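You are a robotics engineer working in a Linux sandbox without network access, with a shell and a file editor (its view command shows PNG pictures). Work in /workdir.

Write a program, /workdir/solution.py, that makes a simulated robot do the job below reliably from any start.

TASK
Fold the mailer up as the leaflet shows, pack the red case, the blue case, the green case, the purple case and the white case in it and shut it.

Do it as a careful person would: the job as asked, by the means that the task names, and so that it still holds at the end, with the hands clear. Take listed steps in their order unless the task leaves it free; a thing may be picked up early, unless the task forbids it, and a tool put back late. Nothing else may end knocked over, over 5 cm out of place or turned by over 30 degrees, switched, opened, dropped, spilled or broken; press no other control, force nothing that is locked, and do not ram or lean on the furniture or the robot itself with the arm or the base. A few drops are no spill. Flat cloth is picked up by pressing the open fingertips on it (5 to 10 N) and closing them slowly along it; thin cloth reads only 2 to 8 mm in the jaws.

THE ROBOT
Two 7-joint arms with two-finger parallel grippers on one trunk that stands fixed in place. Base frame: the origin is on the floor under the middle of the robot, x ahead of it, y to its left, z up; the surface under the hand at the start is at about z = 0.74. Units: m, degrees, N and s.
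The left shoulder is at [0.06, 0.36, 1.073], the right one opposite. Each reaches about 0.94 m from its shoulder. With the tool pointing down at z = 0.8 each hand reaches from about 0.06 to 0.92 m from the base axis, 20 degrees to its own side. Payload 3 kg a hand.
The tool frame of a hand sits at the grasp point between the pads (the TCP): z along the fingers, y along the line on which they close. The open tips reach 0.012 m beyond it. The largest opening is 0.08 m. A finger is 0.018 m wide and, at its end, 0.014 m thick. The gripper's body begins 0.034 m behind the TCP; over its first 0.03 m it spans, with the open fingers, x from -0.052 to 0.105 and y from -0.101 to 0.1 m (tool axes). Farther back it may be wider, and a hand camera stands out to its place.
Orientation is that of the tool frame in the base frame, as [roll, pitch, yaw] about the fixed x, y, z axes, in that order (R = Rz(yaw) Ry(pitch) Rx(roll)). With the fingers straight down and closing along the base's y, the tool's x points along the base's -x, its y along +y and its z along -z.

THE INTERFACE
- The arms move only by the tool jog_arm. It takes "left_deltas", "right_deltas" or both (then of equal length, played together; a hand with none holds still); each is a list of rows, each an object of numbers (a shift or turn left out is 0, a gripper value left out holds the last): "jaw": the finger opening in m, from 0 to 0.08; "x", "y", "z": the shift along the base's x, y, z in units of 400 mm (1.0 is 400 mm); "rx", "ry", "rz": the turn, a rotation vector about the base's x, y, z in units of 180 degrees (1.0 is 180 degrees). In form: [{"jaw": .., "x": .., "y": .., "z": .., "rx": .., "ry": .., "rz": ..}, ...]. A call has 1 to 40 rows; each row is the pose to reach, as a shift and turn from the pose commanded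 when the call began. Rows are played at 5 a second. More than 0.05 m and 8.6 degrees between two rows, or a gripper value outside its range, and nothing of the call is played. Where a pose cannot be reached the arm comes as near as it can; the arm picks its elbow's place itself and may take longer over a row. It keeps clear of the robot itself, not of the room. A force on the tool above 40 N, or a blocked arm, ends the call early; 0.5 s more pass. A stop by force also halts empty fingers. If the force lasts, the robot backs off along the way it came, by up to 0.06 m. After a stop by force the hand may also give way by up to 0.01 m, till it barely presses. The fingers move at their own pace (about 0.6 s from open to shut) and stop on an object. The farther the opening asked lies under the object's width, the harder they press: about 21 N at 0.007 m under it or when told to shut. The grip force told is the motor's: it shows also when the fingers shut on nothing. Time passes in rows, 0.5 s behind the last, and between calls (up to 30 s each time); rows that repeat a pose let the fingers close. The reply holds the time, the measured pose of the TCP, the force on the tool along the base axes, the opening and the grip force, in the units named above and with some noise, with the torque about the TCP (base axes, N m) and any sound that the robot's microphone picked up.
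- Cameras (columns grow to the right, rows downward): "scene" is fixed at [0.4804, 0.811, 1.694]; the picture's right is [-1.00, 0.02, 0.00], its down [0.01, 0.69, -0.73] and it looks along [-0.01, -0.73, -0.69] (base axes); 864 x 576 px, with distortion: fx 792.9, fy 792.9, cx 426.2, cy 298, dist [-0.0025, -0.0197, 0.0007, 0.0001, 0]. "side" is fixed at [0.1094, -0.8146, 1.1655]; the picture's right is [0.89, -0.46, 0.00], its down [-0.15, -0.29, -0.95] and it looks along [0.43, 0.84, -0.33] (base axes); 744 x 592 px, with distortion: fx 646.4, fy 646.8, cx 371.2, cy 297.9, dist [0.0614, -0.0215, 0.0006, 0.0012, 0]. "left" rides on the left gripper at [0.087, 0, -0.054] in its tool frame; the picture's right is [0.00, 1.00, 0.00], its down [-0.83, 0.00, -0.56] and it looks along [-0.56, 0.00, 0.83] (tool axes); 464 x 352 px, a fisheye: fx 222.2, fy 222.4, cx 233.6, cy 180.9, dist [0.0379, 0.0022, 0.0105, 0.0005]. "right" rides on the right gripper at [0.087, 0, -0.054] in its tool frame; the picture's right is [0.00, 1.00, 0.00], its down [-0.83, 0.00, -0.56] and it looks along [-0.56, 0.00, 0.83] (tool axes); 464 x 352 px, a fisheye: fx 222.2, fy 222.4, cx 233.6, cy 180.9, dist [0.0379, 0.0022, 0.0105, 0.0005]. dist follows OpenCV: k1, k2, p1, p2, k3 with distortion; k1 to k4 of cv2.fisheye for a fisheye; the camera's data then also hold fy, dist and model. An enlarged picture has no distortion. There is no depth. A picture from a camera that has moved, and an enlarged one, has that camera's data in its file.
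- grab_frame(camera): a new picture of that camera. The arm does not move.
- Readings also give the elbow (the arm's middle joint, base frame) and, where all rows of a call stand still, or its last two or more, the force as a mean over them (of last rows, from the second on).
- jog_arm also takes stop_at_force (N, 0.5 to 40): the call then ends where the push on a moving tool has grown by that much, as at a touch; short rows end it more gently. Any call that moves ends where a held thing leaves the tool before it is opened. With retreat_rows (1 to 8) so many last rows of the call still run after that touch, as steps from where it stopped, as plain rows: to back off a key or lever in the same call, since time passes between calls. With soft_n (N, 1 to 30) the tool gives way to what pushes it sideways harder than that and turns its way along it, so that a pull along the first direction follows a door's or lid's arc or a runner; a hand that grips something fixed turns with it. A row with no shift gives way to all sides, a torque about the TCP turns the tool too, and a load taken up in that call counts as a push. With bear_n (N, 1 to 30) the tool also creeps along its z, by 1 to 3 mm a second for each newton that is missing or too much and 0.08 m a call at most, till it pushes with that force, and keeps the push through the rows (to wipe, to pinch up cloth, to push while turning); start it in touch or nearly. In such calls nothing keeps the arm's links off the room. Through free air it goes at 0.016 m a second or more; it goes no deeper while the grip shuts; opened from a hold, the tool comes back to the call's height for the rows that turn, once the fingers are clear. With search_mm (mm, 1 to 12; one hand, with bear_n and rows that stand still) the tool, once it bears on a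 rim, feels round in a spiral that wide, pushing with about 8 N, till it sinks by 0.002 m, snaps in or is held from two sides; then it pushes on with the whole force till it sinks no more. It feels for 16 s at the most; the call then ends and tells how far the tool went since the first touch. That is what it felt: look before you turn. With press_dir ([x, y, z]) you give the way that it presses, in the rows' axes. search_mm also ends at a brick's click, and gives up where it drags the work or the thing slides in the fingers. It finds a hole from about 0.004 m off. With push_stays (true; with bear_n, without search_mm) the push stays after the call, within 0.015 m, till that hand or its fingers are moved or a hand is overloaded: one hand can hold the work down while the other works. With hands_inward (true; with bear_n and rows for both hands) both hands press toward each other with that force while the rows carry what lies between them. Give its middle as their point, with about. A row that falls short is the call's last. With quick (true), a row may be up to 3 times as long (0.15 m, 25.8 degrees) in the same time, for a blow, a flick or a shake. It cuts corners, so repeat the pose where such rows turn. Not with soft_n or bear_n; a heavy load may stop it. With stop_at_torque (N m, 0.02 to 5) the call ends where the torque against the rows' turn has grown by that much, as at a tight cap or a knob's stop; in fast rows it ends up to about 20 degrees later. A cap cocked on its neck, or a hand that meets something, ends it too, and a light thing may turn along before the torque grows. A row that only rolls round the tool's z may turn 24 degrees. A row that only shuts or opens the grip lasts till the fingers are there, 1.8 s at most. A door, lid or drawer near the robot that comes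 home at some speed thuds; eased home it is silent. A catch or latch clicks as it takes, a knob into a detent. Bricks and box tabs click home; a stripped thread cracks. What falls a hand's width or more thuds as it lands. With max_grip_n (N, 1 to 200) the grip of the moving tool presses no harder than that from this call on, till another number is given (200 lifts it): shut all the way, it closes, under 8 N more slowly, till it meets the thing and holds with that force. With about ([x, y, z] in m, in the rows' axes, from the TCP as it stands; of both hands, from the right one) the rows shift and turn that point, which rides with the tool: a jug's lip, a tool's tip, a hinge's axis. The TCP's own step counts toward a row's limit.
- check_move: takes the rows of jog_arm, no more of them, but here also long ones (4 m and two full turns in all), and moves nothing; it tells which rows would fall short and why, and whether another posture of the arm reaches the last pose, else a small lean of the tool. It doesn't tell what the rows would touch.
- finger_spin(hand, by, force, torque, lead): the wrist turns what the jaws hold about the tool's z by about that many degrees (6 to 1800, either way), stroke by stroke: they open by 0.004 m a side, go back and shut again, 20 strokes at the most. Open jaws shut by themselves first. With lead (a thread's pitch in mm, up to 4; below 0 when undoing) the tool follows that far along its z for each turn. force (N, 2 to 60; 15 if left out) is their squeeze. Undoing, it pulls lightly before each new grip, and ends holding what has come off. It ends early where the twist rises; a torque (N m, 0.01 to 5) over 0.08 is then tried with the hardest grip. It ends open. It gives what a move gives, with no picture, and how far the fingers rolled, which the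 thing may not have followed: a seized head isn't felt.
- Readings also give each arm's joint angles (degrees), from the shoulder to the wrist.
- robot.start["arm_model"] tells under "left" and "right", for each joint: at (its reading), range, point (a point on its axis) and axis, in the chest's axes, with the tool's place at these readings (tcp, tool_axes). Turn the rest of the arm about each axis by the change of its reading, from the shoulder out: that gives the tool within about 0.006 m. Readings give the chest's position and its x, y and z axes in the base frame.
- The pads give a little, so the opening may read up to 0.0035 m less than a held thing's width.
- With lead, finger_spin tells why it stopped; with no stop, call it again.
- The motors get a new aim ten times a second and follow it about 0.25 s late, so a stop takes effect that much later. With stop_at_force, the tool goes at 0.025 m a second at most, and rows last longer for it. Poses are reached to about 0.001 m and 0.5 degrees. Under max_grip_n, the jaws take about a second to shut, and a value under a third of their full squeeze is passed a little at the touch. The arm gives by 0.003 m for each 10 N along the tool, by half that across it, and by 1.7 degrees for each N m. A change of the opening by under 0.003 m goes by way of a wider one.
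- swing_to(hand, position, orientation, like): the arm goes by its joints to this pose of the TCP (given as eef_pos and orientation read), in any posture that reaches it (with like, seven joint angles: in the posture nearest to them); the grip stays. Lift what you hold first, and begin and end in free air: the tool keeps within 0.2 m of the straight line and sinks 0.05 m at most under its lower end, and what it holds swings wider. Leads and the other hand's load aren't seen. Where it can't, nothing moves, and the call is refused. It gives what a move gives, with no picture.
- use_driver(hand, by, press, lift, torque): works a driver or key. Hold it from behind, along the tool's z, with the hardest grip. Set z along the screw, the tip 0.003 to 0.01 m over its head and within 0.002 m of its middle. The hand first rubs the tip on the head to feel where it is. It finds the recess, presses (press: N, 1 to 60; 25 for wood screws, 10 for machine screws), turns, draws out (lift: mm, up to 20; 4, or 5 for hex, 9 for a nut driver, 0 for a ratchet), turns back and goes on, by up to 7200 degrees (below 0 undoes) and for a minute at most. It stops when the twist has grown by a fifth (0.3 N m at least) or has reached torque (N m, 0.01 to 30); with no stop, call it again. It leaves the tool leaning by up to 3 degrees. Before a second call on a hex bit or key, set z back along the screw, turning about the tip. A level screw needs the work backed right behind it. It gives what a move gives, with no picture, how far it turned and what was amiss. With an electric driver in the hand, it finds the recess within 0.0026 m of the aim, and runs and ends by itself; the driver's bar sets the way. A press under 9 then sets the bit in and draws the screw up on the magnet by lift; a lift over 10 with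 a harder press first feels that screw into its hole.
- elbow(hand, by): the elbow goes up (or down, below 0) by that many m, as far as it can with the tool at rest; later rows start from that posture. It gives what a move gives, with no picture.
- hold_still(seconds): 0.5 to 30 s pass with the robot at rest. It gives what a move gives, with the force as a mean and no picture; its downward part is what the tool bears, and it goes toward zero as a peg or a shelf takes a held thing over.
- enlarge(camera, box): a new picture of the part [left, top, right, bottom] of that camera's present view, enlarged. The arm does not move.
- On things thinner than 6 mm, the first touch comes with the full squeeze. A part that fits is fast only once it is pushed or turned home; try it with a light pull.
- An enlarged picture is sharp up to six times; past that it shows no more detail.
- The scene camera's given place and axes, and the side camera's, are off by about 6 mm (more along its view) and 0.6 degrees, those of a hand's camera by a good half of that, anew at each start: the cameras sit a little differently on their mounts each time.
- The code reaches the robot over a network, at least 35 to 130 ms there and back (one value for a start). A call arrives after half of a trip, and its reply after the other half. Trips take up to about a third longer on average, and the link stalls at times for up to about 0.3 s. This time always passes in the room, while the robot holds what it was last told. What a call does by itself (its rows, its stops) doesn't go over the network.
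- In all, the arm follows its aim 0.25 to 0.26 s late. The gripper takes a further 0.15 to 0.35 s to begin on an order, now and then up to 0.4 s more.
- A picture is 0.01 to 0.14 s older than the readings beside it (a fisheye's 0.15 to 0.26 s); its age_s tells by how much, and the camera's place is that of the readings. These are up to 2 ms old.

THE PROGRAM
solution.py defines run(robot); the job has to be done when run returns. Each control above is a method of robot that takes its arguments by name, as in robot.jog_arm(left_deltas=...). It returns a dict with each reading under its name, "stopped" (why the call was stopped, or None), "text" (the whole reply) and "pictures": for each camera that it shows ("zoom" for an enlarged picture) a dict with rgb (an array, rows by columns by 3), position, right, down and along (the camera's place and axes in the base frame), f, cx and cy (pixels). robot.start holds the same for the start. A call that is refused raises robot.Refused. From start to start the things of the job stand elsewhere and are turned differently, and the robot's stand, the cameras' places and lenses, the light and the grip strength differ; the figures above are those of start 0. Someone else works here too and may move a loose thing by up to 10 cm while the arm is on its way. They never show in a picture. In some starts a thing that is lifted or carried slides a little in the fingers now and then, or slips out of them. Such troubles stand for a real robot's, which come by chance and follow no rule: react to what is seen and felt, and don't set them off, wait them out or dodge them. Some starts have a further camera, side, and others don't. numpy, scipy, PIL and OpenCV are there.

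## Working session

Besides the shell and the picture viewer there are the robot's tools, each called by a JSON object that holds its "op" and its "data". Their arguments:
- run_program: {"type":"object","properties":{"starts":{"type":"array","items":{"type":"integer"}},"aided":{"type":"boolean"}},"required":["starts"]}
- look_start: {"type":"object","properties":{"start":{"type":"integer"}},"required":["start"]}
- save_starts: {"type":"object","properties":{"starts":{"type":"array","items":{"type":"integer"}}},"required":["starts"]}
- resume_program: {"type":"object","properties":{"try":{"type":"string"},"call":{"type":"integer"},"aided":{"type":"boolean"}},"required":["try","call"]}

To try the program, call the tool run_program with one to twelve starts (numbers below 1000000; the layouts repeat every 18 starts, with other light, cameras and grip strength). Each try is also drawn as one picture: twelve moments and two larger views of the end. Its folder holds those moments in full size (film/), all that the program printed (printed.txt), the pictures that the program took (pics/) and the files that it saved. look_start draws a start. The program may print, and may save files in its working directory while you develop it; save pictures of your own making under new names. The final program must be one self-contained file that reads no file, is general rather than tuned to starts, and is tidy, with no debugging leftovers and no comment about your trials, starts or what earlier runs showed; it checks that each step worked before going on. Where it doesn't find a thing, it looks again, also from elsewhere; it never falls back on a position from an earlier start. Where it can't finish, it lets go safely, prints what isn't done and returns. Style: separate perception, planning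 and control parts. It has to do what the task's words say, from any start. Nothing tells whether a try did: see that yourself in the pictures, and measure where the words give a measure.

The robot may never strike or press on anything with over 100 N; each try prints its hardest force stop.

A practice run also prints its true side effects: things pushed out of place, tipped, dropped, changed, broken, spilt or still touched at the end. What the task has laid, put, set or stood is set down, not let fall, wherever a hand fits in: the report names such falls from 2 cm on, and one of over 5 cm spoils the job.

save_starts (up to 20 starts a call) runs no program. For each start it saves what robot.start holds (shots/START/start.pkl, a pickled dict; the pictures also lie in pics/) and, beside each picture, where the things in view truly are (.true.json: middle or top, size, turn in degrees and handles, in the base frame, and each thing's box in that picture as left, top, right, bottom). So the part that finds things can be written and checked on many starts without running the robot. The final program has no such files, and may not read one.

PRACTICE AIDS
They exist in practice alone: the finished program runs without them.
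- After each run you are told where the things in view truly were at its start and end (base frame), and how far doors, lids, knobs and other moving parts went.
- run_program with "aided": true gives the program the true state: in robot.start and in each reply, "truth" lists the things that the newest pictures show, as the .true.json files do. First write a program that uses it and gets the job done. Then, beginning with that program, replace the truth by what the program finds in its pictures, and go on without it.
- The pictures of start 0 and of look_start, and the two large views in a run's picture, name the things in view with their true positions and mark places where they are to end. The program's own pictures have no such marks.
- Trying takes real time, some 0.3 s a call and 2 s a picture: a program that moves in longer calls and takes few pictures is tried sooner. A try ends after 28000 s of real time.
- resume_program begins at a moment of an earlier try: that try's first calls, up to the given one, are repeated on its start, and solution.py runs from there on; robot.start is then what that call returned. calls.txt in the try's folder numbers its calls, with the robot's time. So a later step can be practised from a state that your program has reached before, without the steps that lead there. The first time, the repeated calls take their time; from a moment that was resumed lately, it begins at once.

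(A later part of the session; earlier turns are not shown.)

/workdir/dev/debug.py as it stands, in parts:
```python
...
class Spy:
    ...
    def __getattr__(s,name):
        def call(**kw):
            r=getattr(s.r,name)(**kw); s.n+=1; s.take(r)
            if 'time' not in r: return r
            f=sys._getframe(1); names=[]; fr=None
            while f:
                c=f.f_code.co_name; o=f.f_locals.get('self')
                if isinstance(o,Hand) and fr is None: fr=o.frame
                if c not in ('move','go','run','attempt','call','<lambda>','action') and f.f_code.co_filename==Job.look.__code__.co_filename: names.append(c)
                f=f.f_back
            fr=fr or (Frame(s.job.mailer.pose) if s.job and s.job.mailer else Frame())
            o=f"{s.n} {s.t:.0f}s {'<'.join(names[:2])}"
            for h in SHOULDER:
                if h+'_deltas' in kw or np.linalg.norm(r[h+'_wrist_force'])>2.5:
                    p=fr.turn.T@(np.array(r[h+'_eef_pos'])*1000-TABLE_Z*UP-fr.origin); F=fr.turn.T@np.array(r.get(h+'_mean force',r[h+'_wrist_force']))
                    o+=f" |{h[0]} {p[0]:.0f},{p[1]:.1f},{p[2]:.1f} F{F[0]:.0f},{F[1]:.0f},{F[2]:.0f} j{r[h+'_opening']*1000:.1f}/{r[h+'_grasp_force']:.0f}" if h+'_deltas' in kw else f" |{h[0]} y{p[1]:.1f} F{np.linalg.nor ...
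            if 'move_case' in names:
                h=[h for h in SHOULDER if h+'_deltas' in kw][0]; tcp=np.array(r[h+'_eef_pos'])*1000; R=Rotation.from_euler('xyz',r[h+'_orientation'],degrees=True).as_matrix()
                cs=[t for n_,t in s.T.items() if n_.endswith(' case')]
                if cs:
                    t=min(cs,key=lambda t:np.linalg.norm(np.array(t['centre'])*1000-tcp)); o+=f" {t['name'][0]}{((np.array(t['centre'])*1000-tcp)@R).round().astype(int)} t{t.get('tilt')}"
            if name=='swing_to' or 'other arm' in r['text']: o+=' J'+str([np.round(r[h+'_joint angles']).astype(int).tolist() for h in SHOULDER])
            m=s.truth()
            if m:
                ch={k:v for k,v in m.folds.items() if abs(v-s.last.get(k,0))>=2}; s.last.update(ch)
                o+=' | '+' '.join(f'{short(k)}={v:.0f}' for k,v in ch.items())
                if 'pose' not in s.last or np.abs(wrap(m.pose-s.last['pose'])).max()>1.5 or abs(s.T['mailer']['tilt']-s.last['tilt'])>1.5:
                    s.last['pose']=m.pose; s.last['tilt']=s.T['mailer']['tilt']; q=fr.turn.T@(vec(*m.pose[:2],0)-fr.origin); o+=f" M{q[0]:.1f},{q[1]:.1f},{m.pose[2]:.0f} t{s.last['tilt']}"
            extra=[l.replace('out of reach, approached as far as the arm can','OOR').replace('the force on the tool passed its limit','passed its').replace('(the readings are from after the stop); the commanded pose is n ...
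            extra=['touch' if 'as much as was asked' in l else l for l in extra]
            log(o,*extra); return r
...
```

```bash
cd /workdir && sed -i "s/extra=\['touch' if/extra=[re.sub(r'stopped in row (\\\\d+) .*held thing left.*',r'LEFT\\\\1',l) for l in extra]; extra=['touch' if/" dev/debug.py && sed -i 's/|held thing//' lg && sed -i 's/| cut -c1-190; fi/| sed -E "s\/stopped in row ([0-9]+) .*held thing left.*\/LEFT\\1\/" | cut -c1-170; fi/' lg && ./lg 073_start20 8 | head -34; ./lg 073_start7 8 | head -48 | cut -c1-150
```

```text
== 073_start20
#### 8 shutting the lid (call 338, 806 s)
340 812s swing_elbow<pin J[[22, -7, -9, 148, -2, 38, -75], [7, -3, 35, 155, -37, 13, 64]] | 
342 816s descend<lower |r -88,-67.5,53.4 F1,0,0 j0.0/23 | 
343 818s feel_for<touch |r -88,-66.6,50.6 F0,0,-0 j0.0/23 |  touch
344 820s hold_down<hold_down |r -87,-66.5,49.7 F-3,-2,19 j0.0/23 | 
346 824s descend<lower |l 61,157.9,52.6 F1,0,-1 j79.9/0 |r y-66.6 F20 | 
347 828s swing_lid_over<shut |l 62,14.0,142.5 F1,1,-0 j79.9/0 |r y-67.0 F20 | l=25 M2.2,-4.1,-84 t1
348 830s swing_lid_over<shut |l 62,17.6,112.6 F0,1,3 j79.9/0 |r y-66.2 F19 | l=23 f=73 be-=88
349 833s swing_lid_over<shut |l 62,-1.4,101.6 F1,-0,9 j79.9/0 |r y-66.6 F19 | l=32 f=65
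350 836s lower_lid<shut |l y-1.6 F6 |r -190,-20.0,127.9 F-0,0,0 j0.0/23 | bw=81 l=34
351 839s lower_lid<shut |l y-1.4 F5 |r -80,23.3,175.4 F-0,0,0 j0.0/23 | 
352 841s lower_lid<shut |r -78,2.9,140.2 F-3,-1,2 j0.0/23 | l=37
353 844s lower_lid<shut |l -63,-36.1,79.6 F0,-0,-0 j79.9/0 |r 77,-37.5,94.9 F2,-0,0 j0.0/23 | l=66 f=63 M-5.5,-1.7,-84 t0
354 845s lower_lid<shut |l 62,-32.2,77.7 F0,0,0 j70.4/0 | 
355 846s steer<lower_lid |l 61,-32.1,73.7 F-1,0,0 j70.4/0 | 
356 849s lower_lid<shut |l y-32.1 F3 |r -191,-20.2,130.2 F0,0,0 j0.0/23 | l=63 be-=90
357 852s lower_lid<shut |r -85,-73.3,65.0 F0,-0,0 j0.0/23 | 
358 854s descend<lower_lid |r -86,-66.9,53.8 F0,-0,0 j0.0/22 | 
359 856s feel_for<lower_lid |r -86,-66.3,49.2 F0,1,1 j0.0/23 |  touch
360 858s hold_down<hold_down |r -86,-65.8,48.5 F-3,-2,15 j0.0/23 | 
361 860s steer<tuck_flap |l 61,-32.8,72.9 F0,-0,2 j69.8/0 |r y-66.3 F16 | 
362 862s steer<tuck_flap |l 62,-23.5,74.4 F-1,0,-0 j57.4/0 |r y-66.3 F16 | l=54 M5.7,-5.3,-82 t0 LEFT10
363 865s steer<tuck_flap |l 63,-19.0,71.9 F2,4,10 j42.2/6 |r y-66.1 F16 | f=67 LEFT14
364 868s steer<tuck_flap |l 63,-20.1,71.4 F7,0,16 j44.6/18 |r y-66.1 F16 | l=58 f=61
365 869s steer<tuck_flap |l 62,-21.2,69.0 F11,1,20 j47.0/28 |r y-66.3 F16 | l=63 f=53
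366 872s steer<tuck_flap |l 61,-33.4,70.9 F1,5,6 j71.4/6 |r y-66.6 F16 | wt=87 l=53 M10.5,-15.4,-75 t0
367 873s steer<tuck_flap |l 62,-30.3,76.2 F1,1,2 j62.4/2 |r y-66.4 F16 | l=48 f=65 LEFT4
368 878s steer<tuck_flap |l 63,-25.7,67.3 F6,-7,17 j46.9/26 |r y-66.1 F16 | l=70 f=78
369 880s steer<tuck_flap |l 62,-20.2,69.4 F9,-8,22 j45.5/17 |r y-65.8 F17 |  M9.9,-11.2,-77 t0
370 882s steer<tuck_flap |l 62,-31.9,68.8 F-1,2,6 j71.0/5 |r y-66.4 F16 | l=58 f=59 w-=94
371 884s steer<tuck_flap |l 62,-30.7,73.1 F0,0,1 j79.0/1 |r y-66.5 F15 | f=63 M10.7,-14.5,-75 t0 LEFT4
372 889s steer<tuck_flap |l 62,-21.2,69.8 F3,-1,10 j43.8/16 |r y-66.1 F16 | l=68 f=79 M9.8,-12.3,-77 t0
373 891s steer<tuck_flap |l 62,-19.9,71.0 F9,-2,17 j44.6/16 |r y-66.3 F16 | be-=88
== 073_start7
#### 8 shutting the lid (call 322, 747 s)
324 755s swing_elbow<pin J[[-5, 16, 12, 118, -4, 46, -81], [-12, 25, 49, 126, -58, 30, 71]] | 
326 758s descend<lower |r -87,-66.0,53.8 F-0,-0,-1 j0.0/22 | 
327 761s feel_for<touch |r -87,-65.7,50.2 F1,-0,1 j0.0/22 |  touch
328 763s hold_down<hold_down |r -87,-65.4,49.4 F-4,-1,18 j0.0/22 | 
330 767s descend<lower |l 62,157.2,51.7 F1,-0,1 j79.9/0 |r y-65.7 F20 | 
331 771s swing_lid_over<shut |l 63,13.9,143.0 F-1,1,0 j79.9/0 |r y-66.6 F20 | l=9
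332 773s swing_lid_over<shut |l 63,17.2,112.8 F0,1,3 j79.9/0 |r y-65.1 F20 | f=79 M0.6,-0.9,-89 t0
333 776s swing_lid_over<shut |l 62,-2.8,102.8 F1,-0,10 j79.9/0 |r y-65.7 F19 | l=21 f=64
334 779s lower_lid<shut |l y-2.7 F10 |r -190,-19.6,126.2 F-0,1,0 j0.0/22 | 
335 781s lower_lid<shut |l y-2.7 F9 |r -77,21.4,174.7 F-0,0,0 j0.0/22 | l=24
336 783s lower_lid<shut |r -78,3.9,138.2 F-0,0,4 j0.0/23 | l=33
337 786s lower_lid<shut |l -63,-36.6,79.6 F-1,-0,0 j79.9/0 |r 77,-37.0,92.4 F-1,-1,2 j0.0/22 | l=67 f=61
338 787s lower_lid<shut |l 62,-32.8,77.8 F0,-0,0 j70.1/0 | 
339 789s steer<lower_lid |l 63,-32.6,72.9 F-0,1,-1 j70.1/0 | 
340 790s lower_lid<shut |r -190,-19.5,129.0 F0,-0,1 j0.0/22 | l=64
341 794s lower_lid<shut |l y-32.5 F3 |r -87,-71.2,63.2 F-0,1,-0 j0.0/22 | 
342 795s descend<lower_lid |r -87,-65.9,51.8 F-0,-0,0 j0.0/23 | 
343 796s feel_for<lower_lid |l y-32.4 F3 |r -87,-65.7,50.0 F0,-1,1 j0.0/22 |  touch
344 799s hold_down<hold_down |r -87,-65.3,49.2 F-3,-2,15 j0.0/22 | 
345 800s steer<tuck_flap |l 62,-33.0,73.8 F1,1,2 j70.2/0 |r y-65.7 F16 | 
346 803s steer<tuck_flap |l 62,-26.1,70.1 F-1,-1,2 j56.2/2 |r y-65.8 F15 | f=93 M0.9,-4.9,-87 t0 LEFT13
347 806s steer<tuck_flap |l 62,-20.9,68.4 F2,-0,5 j39.8/4 |r y-65.7 F17 | f=126 LEFT10
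348 807s steer<tuck_flap |l 62,-19.8,67.1 F2,0,6 j40.6/5 |r y-65.8 F14 | 
349 809s steer<tuck_flap |l 61,-22.0,65.5 F0,2,3 j40.6/3 |r y-65.6 F16 | f=131
350 810s steer<tuck_flap |l 61,-22.6,65.8 F-2,2,2 j40.7/3 |r y-65.7 F16 | 
351 812s steer<tuck_flap |l 62,-23.8,65.4 F-2,2,3 j40.8/4 |r y-65.8 F15 | 
352 813s steer<tuck_flap |l 62,-24.1,65.2 F-2,-0,6 j41.3/6 |r y-65.7 F15 | 
353 814s steer<tuck_flap |l 62,-23.1,64.6 F-2,-0,8 j41.7/7 |r y-65.7 F15 | l=69 f=134
354 815s steer<tuck_flap |l 62,-23.7,63.3 F-3,-1,12 j41.9/9 |r y-65.6 F15 | l=72 f=138
355 817s steer<tuck_flap |l 62,-23.3,63.0 F-2,0,14 j42.1/10 |r y-65.7 F15 | l=74 f=146
356 818s steer<tuck_flap |l 64,-33.1,56.5 F-1,1,2 j58.1/0 |r y-65.7 F16 | l=81 f=96 M2.5,-6.8,-86 t0
357 820s steer<tuck_flap |l 62,-31.2,60.7 F1,0,1 j58.1/0 |r y-65.7 F15 | 
358 821s steer<tuck_flap |l 62,-31.4,57.6 F0,-0,2 j57.9/0 |r y-65.6 F15 | l=85 f=93
359 822s steer<tuck_flap |l 62,-31.2,53.2 F2,-0,3 j57.9/0 |r y-65.7 F17 | l=91 f=89
360 824s let_go<shut |l 570,147.4,109.1 F0,-0,-0 j58.0/1 |r y-2.0 F14 | l=63 f=80
364 830s swing_elbow<raise_elbows J[[-1, 22, 16, 115, -9, 45, -70], [18, 31, 12, 100, -8, 50, -57]] | 
  FIT 2v matched 0.84 cpu 3.2 err [ 1.7  0.7 -0.7] w+=103/94 w-=104/92 f=63/80 bw=56/25 l=45/49
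  CASES  red:[569. 130.] m0.87 e3.6 a0
  CASES  blue:[616. 143.] m0.63 e5.1 a-3
  CASES  green:[627.  49.] m0.90 e4.2 a3
  CASES  purple:[580.  45.] m0.89 e4.1 a1
  CASES  white:[598.  93.] m0.88 e4.2 a-1
366 840s swing_elbow<pin J[[-8, 17, 15, 118, -6, 46, -80], [-6, 22, 42, 127, -52, 25, 61]] | 
368 844s descend<lower |r -88,-65.4,54.7 F1,1,-1 j0.1/31 | 
369 846s feel_for<touch |r -87,-66.0,50.3 F-0,0,1 j0.1/31 |  touch
370 848s hold_down<hold_down |r -87,-64.9,49.7 F-2,-2,18 j0.1/30 | bw=52
```

```bash
cd /workdir && ./lg 073_start19 8 | head -24 | cut -c1-140; ./lg 073_start10 6 | cut -c1-150 | tail -22; ./lg 073_start23 6 | cut -c1-150 | head -22
```

```text
== 073_start19
#### 8 shutting the lid (call 334, 774 s)
336 780s swing_elbow<pin J[[27, -4, -9, 145, -1, 39, -71], [0, -8, 39, 160, -25, 10, 52]] | 
338 783s descend<lower |r -87,-66.2,54.4 F0,1,-0 j0.1/20 | 
339 785s feel_for<touch |r -87,-66.7,50.2 F1,-0,1 j0.1/20 |  touch
340 788s hold_down<hold_down |r -87,-66.5,49.2 F-2,-0,18 j0.1/21 | 
342 792s descend<lower |l 63,157.9,52.4 F0,0,0 j79.9/0 |r y-66.6 F21 | 
343 796s swing_lid_over<shut |l 64,15.2,142.0 F1,1,-1 j79.9/0 |r y-67.8 F21 | l=9 M1.3,-2.9,-87 t2
344 798s swing_lid_over<shut |l 62,18.0,113.8 F0,1,2 j79.9/0 |r y-65.5 F20 | f=78 M1.0,-1.7,-87 t0
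345 800s swing_lid_over<shut |l 62,0.5,107.2 F4,-2,20 j79.9/0 |r y-66.8 F19 | l=14 f=70
346 804s lower_lid<shut |l y0.9 F19 |r -190,-21.6,130.8 F1,0,-0 j0.1/20 | bw=91
347 806s lower_lid<shut |l y0.8 F19 |r -80,20.8,178.2 F-0,1,-0 j0.1/20 | 
348 807s lower_lid<shut |r -76,3.0,140.7 F-2,-2,7 j0.1/19 | l=33 M3.7,1.3,-86 t0
349 810s lower_lid<shut |l -63,-37.4,79.8 F-1,1,0 j79.9/0 |r 75,-37.2,93.8 F-1,0,2 j0.1/20 | l=66 f=63 M-6.1,5.0,-85 t0
350 812s lower_lid<shut |l 62,-32.3,77.8 F-0,-0,0 j70.1/0 | 
351 813s steer<lower_lid |l 62,-32.8,74.4 F-0,0,-1 j70.1/0 | 
352 814s lower_lid<shut |r -188,-17.0,128.3 F0,1,-0 j0.1/20 | 
353 818s lower_lid<shut |r -87,-72.7,64.6 F0,0,0 j0.1/20 | 
354 819s descend<lower_lid |l y-32.8 F3 |r -86,-66.4,53.1 F-1,1,1 j0.1/20 | 
355 822s feel_for<lower_lid |r -88,-66.1,44.1 F0,0,0 j0.1/20 |  M6.7,3.4,-84 t0
356 824s grip<release_lid |l 63,-32.9,74.7 F0,-0,2 j80.1/0 | l=63
357 831s release_lid<shut |l 62,81.3,178.1 F0,1,0 j80.1/0 | l=34 f=57 M2.2,-14.7,-74 t0
  PRINT Looking again: the fingers found nothing to stand on
  FIT 2v matched 0.87 cpu 3.2 err [ 1.6 -0.4 -0.1] w+=107/98 w-=104/94 f=65/57 bw=50/91 l=34/34
257 618s tip_mailer<flap |l -55,-53.2,27.2 F1,-0,0 j9.3/42 |  M1.7,0.1,-93 t1
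258 619s grip<let_go |l 439,40.4,27.1 F-0,0,0 j27.3/0 | iw=99
  FIT 2v matched 0.93 cpu 1.6 err [0.4 0.5 0. ] f=62/64
  CASES  white:[ 824. -173.] m0.88 e3.1 a1
264 631s descend<lower |l -54,-51.3,27.0 F-0,-1,-0 j30.2/0 | 
265 633s grip<hold_front_wall |l -54,-51.4,27.1 F-0,0,0 j9.0/42 |  M0.4,1.6,-93 t0
266 634s tip_mailer<hold_front_wall |l -55,-55.4,27.0 F0,-0,2 j9.0/42 |  M-0.5,0.5,-93 t4
268 639s descend<lower |l y-55.5 F4 |r 63,174.6,23.4 F-0,-0,0 j79.4/0 | 
269 641s raise_back_wall<back_wall |l y-57.1 F7 |r 63,144.6,57.7 F2,7,1 j79.9/2 | l=12 M-0.4,-2.5,-93 t4
270 642s tip_mailer<raise_back_wall |l -56,-54.8,27.0 F-1,-5,5 j8.9/42 |r y143.5 F4 |  M-1.4,-1.5,-93 t1
271 647s raise_back_wall<back_wall |l y-52.8 F3 |r 62,163.7,140.0 F0,0,1 j79.5/0 |  M-0.5,0.5,-93 t0
272 649s grip<let_go |l 439,39.3,26.6 F-0,-0,1 j27.0/0 | 
  FIT 2v matched 0.80 cpu 2.8 err [ 0.6  0.3 -0. ] bw=13/0
278 662s descend<lower |l -56,-52.9,27.9 F0,0,0 j29.6/0 | 
279 663s grip<hold_front_wall |l -56,-52.9,28.0 F0,-0,0 j9.2/42 | 
280 664s tip_mailer<hold_front_wall |l -54,-54.9,27.5 F-0,1,3 j9.2/42 |  M2.2,0.5,-93 t4
282 669s descend<lower |l y-55.7 F4 |r 63,175.1,23.1 F-1,0,0 j79.5/0 | l=12
283 671s raise_back_wall<back_wall |l y-55.8 F5 |r 62,143.6,56.9 F1,1,1 j79.9/0 | l=26 f=61
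284 672s tip_mailer<raise_back_wall |l -55,-53.0,27.2 F1,-1,4 j9.2/42 | l=29 M0.2,0.4,-93 t0
285 677s raise_back_wall<back_wall |l y-52.6 F3 |r 63,164.6,141.5 F0,0,0 j79.4/0 | f=51
286 679s grip<let_go |l 441,40.4,26.5 F0,-0,1 j27.4/0 | 
  FIT 2v matched 0.80 cpu 1.3 err [2.  0.3 0.2] f=61/51 bw=15/-0
== 073_start23
#### 6 folding the flap and the back wall (call 243, 610 s)
245 617s descend<lower |r -55,-52.4,26.9 F1,-0,-0 j29.7/0 | 
246 618s grip<hold_front_wall |r -55,-52.4,26.8 F0,-0,0 j9.3/21 |  M0.5,1.0,-89 t0
247 620s tip_mailer<hold_front_wall |r -55,-54.7,27.1 F-0,0,0 j9.2/21 |  M0.5,1.0,-90 t4
249 625s descend<lower |l 40,196.7,23.2 F0,-0,0 j76.0/0 | 
250 626s crease_flap<flap |l 40,196.4,19.9 F-0,-0,1 j75.9/0 | 
251 627s crease_flap<flap |l 41,195.3,19.6 F1,4,0 j58.5/2 |r y-56.7 F4 |  M0.5,-2.0,-90 t4
252 629s crease_flap<flap |l 42,189.4,16.7 F2,9,2 j59.2/4 |r y-58.6 F10 | l=4 f=12 M0.5,-5.0,-89 t1
253 631s crease_flap<flap |l 42,189.6,14.4 F6,6,15 j59.2/4 |r y-58.6 F8 | f=16
254 637s crease_flap<flap |l 40,172.1,26.9 F1,0,4 j33.4/0 | l=2 f=42 stopped in row 28 (left hand): passed its at 40 N 
  PRINT Looking again: stopped in row 28 (left hand): the force on the tool passed its limit at 40 N (the readings are from after the stop); the comma
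255 638s grip<let_go |l y85.3 F4 |r 389,-12.4,26.9 F0,-0,0 j27.8/0 | 
  FIT 2v matched 0.96 cpu 1.7 err [ 1.9 -0.6 -0.1] w+=100/93 w-=102/96 f=44/42
  CASES  purple:[ 454. -190.] m0.79 e3.0 a1
261 652s descend<lower |r -55,-55.0,26.5 F-0,-0,-0 j29.5/0 | 
262 653s grip<hold_front_wall |r -56,-54.1,26.6 F0,0,0 j9.4/21 |  M0.6,0.1,-89 t0
263 655s tip_mailer<hold_front_wall |r -55,-55.4,26.9 F1,-1,-0 j9.3/21 |  M1.6,0.1,-89 t4
265 660s descend<lower |l 40,196.7,23.0 F0,-0,-0 j75.8/0 | 
266 660s crease_flap<flap |l 41,196.6,19.5 F0,0,0 j75.8/0 | l=-1
267 662s crease_flap<flap |l 41,193.1,18.7 F0,-0,2 j57.0/0 | 
268 664s crease_flap<flap |l 41,185.7,15.3 F-0,-1,3 j57.3/0 | f=50 M2.6,-0.9,-89 t2
```

```bash
cd /workdir && wc -l src/* && cat src/a_geom.py && cat mk
```

```text
  157 src/a_geom.py
  414 src/b_see.py
  385 src/c_plan.py
  536 src/d_ctrl.py
  352 src/e_job.py
 1844 total
"""Folds a card mailer, packs five cases in it and shuts it.

Units are mm, degrees and N. The table frame is the robot's base frame lifted to the table top. The mailer frame has its
origin under the middle of the mailer's floor, x along its length and y toward its lid.
"""
import itertools
import re
from contextlib import suppress
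from dataclasses import dataclass, field, replace
from functools import partial

import cv2
import numpy as np
from scipy import ndimage
from scipy.spatial.transform import Rotation

# ======================================================================================================================
# Geometry
# ======================================================================================================================

TABLE_Z = 740.0
UP = np.array([0.0, 0.0, 1.0])
AXES = {'x': (1, 0, 0), 'y': (0, 1, 0), 'z': (0, 0, 1)}


def vec(*values):
    return np.array(values, float)


def rot(axis, angle):
    """Rotation matrix about a named or given unit axis."""
    x, y, z = AXES[axis] if isinstance(axis, str) else axis
    cross = np.array([[0, -z, y], [z, 0, -x], [-y, x, 0]], float)
    angle = np.radians(angle)
    return np.eye(3) + np.sin(angle) * cross + (1 - np.cos(angle)) * cross @ cross


def heading(angle):
    """Unit vector in a plane."""
    return vec(np.cos(np.radians(angle)), np.sin(np.radians(angle)))


def bearing(v):
    return np.degrees(np.arctan2(v[1], v[0]))


def wrap(angle, period=360.0):
    return (angle + period / 2) % period - period / 2


def rectangle(x0, x1, y0, y1):
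    return np.array([(x0, y0), (x1, y0), (x1, y1), (x0, y1)], float)


def mirrored(half):
    """A polygon that is symmetric in x, from one of its halves."""
    return np.array(half + [(-x, y) for x, y in half[::-1]], float)


def placed(points, pose):
    """Points of a plane moved to the pose (x, y, yaw)."""
    return np.asarray(points, float) @ rot('z', pose[2])[:2, :2].T + pose[:2]


def at_height(points, z):
    points = np.asarray(points, float)
    return np.concatenate([points, np.full(points.shape[:-1] + (1,), float(z))], -1)


# ======================================================================================================================
# What is known of the things
# ======================================================================================================================

CARD = 2.8              # thickness of the card
CASE_WIDTH, CASE_HEIGHT = 37.0, 26.0
CASES = ('red', 'blue', 'green', 'purple', 'white')


@dataclass
class Panel:
    """A stiff piece of the blank, drawn flat. It folds up about its hinge; `out` points from the hinge into the panel."""
    parent: str
    hinge: tuple
    out: tuple
    outline: np.ndarray

    def rim(self, spacing=5.0):
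        """Points along the outline, and the outline's direction at each."""
        points, directions = [], []
        for a, b in zip(self.outline, np.roll(self.outline, -1, 0)):
            length = np.linalg.norm(b - a)
            count = max(1, round(length / spacing))
            points += [a + (b - a) * (k + 0.5) / count for k in range(count)]
            directions += [(b - a) / length] * count
        return np.array(points), np.array(directions)


def blank_panels():
    panels = {
        'floor': Panel('', (0, 0), (0, 1), rectangle(-96.5, 96.5, -56.5, 56.5)),
        'front wall': Panel('floor', (0, -56.5), (0, -1), rectangle(-98.5, 98.5, -93.3, -56.5)),
        'wall top': Panel('front wall', (0, -93.3), (0, -1), rectangle(-94.5, 94.5, -100.5, -93.3)),
        'inner wall': Panel('wall top', (0, -100.5), (0, -1),
                            mirrored([(94.5, -100.5), (92, -135.5), (70, -135.5), (70, -138.5), (36, -138.5), (36, -135.5)])),
        'back wall': Panel('floor', (0, 56.5), (0, 1), rectangle(-96.5, 96.5, 56.5, 94)),
        'lid': Panel('back wall', (0, 94), (0, 1), rectangle(-93.5, 93.5, 94, 197.3)),
        'flap': Panel('lid', (0, 197.3), (0, 1), mirrored([(88, 197.3), (76.5, 225.3)])),
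    }
    front_ear = [(100, -53.5), (132.4, -53.5), (132.4, -81), (122.5, -100.7), (100, -100.7)]
    back_ear = [(100, 53.5), (132, 53.5), (132, 78), (122.5, 97.4), (100, 97.4)]
    wing = [(93.5, 100), (102.5, 104), (109, 111), (116, 121), (122, 132), (122, 179), (93.5, 190)]
    for s in (1, -1):
        flip = vec(s, 1)
        side = f'side{s:+}'
        panels[side] = Panel('floor', (96.5 * s, 0), (s, 0), rectangle(96.5, 134, -53.5, 53.5) * flip)
        panels[f'front ear{s:+}'] = Panel(side, (0, -53.5), (0, -1), front_ear * flip)
        panels[f'back ear{s:+}'] = Panel(side, (0, 53.5), (0, 1), back_ear * flip)
        panels[f'wing{s:+}'] = Panel('lid', (91.8 * s, 0), (s, 0), wing * flip)
    return panels


PANELS = blank_panels()


@dataclass
class Mailer:
    """Where the mailer lies (x, y, yaw) and how far its panels are folded."""
    pose: np.ndarray
    folds: dict = field(default_factory=dict)

    def moved(self, pose=None, folds=None):
        return Mailer(self.pose if pose is None else np.array(pose, float), {**self.folds, **(folds or {})})

    def local(self, place):
        """A place on the table in the mailer frame."""
        return (place[:2] - self.pose[:2]) @ rot('z', self.pose[2])[:2, :2]

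    def holds(self, place):
        return (abs(self.local(place)) < (96.5, 56.5)).all()

    def frames(self):
        """For each panel, the turn and shift that take its flat drawing into the table frame."""
        frames = {'': (rot('z', self.pose[2]), vec(self.pose[0], self.pose[1], 0))}
        for name, panel in PANELS.items():
            turn, shift = frames[panel.parent]
            if self.folds.get(name):
                fold = rot((panel.out[1], -panel.out[0], 0), self.folds[name])
                pivot = vec(*panel.hinge, CARD / 2)
                turn, shift = turn @ fold, shift + turn @ (pivot - fold @ pivot)
            frames[name] = turn, shift
        return frames

    def faces(self):
        """For each panel, the corners of its lower and upper face in the table frame."""
        frames = self.frames()
        return {name: [at_height(panel.outline, z) @ frames[name][0].T + frames[name][1] for z in (0, CARD)]
                for name, panel in PANELS.items()}
#!/usr/bin/env python3
"""mk final | mk dev [last] | mk dev last run first [extra.py]"""
import sys,glob,pickle,zlib,base64
src=''.join(open(f).read() for f in sorted(glob.glob('/workdir/src/[a-e]_*.py')))
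a=sys.argv[1:]; extra=''.join(open(x).read() for x in a if x.endswith('.py')); a=[x for x in a if not x.endswith('.py')]
if a[0]=='dev':
    last=int(a[1]) if len(a)>1 else 8; first=0; st=None
    if len(a)>2:
        d=glob.glob('/workdir/runs/'+a[2]+'*')[0]; first=int(a[3]); S=pickle.load(open(d+'/states.pkl','rb'))[first]
        st=base64.b64encode(zlib.compress(pickle.dumps(S))).decode(); print('resume',d,'call',S['n'])
    src+=open('/workdir/dev/debug.py').read()+f'FIRST,LAST,STATE={first},{last},{st!r}\n'+extra
compile(src,'solution.py','exec'); open('/workdir/solution.py','w').write(src)
```

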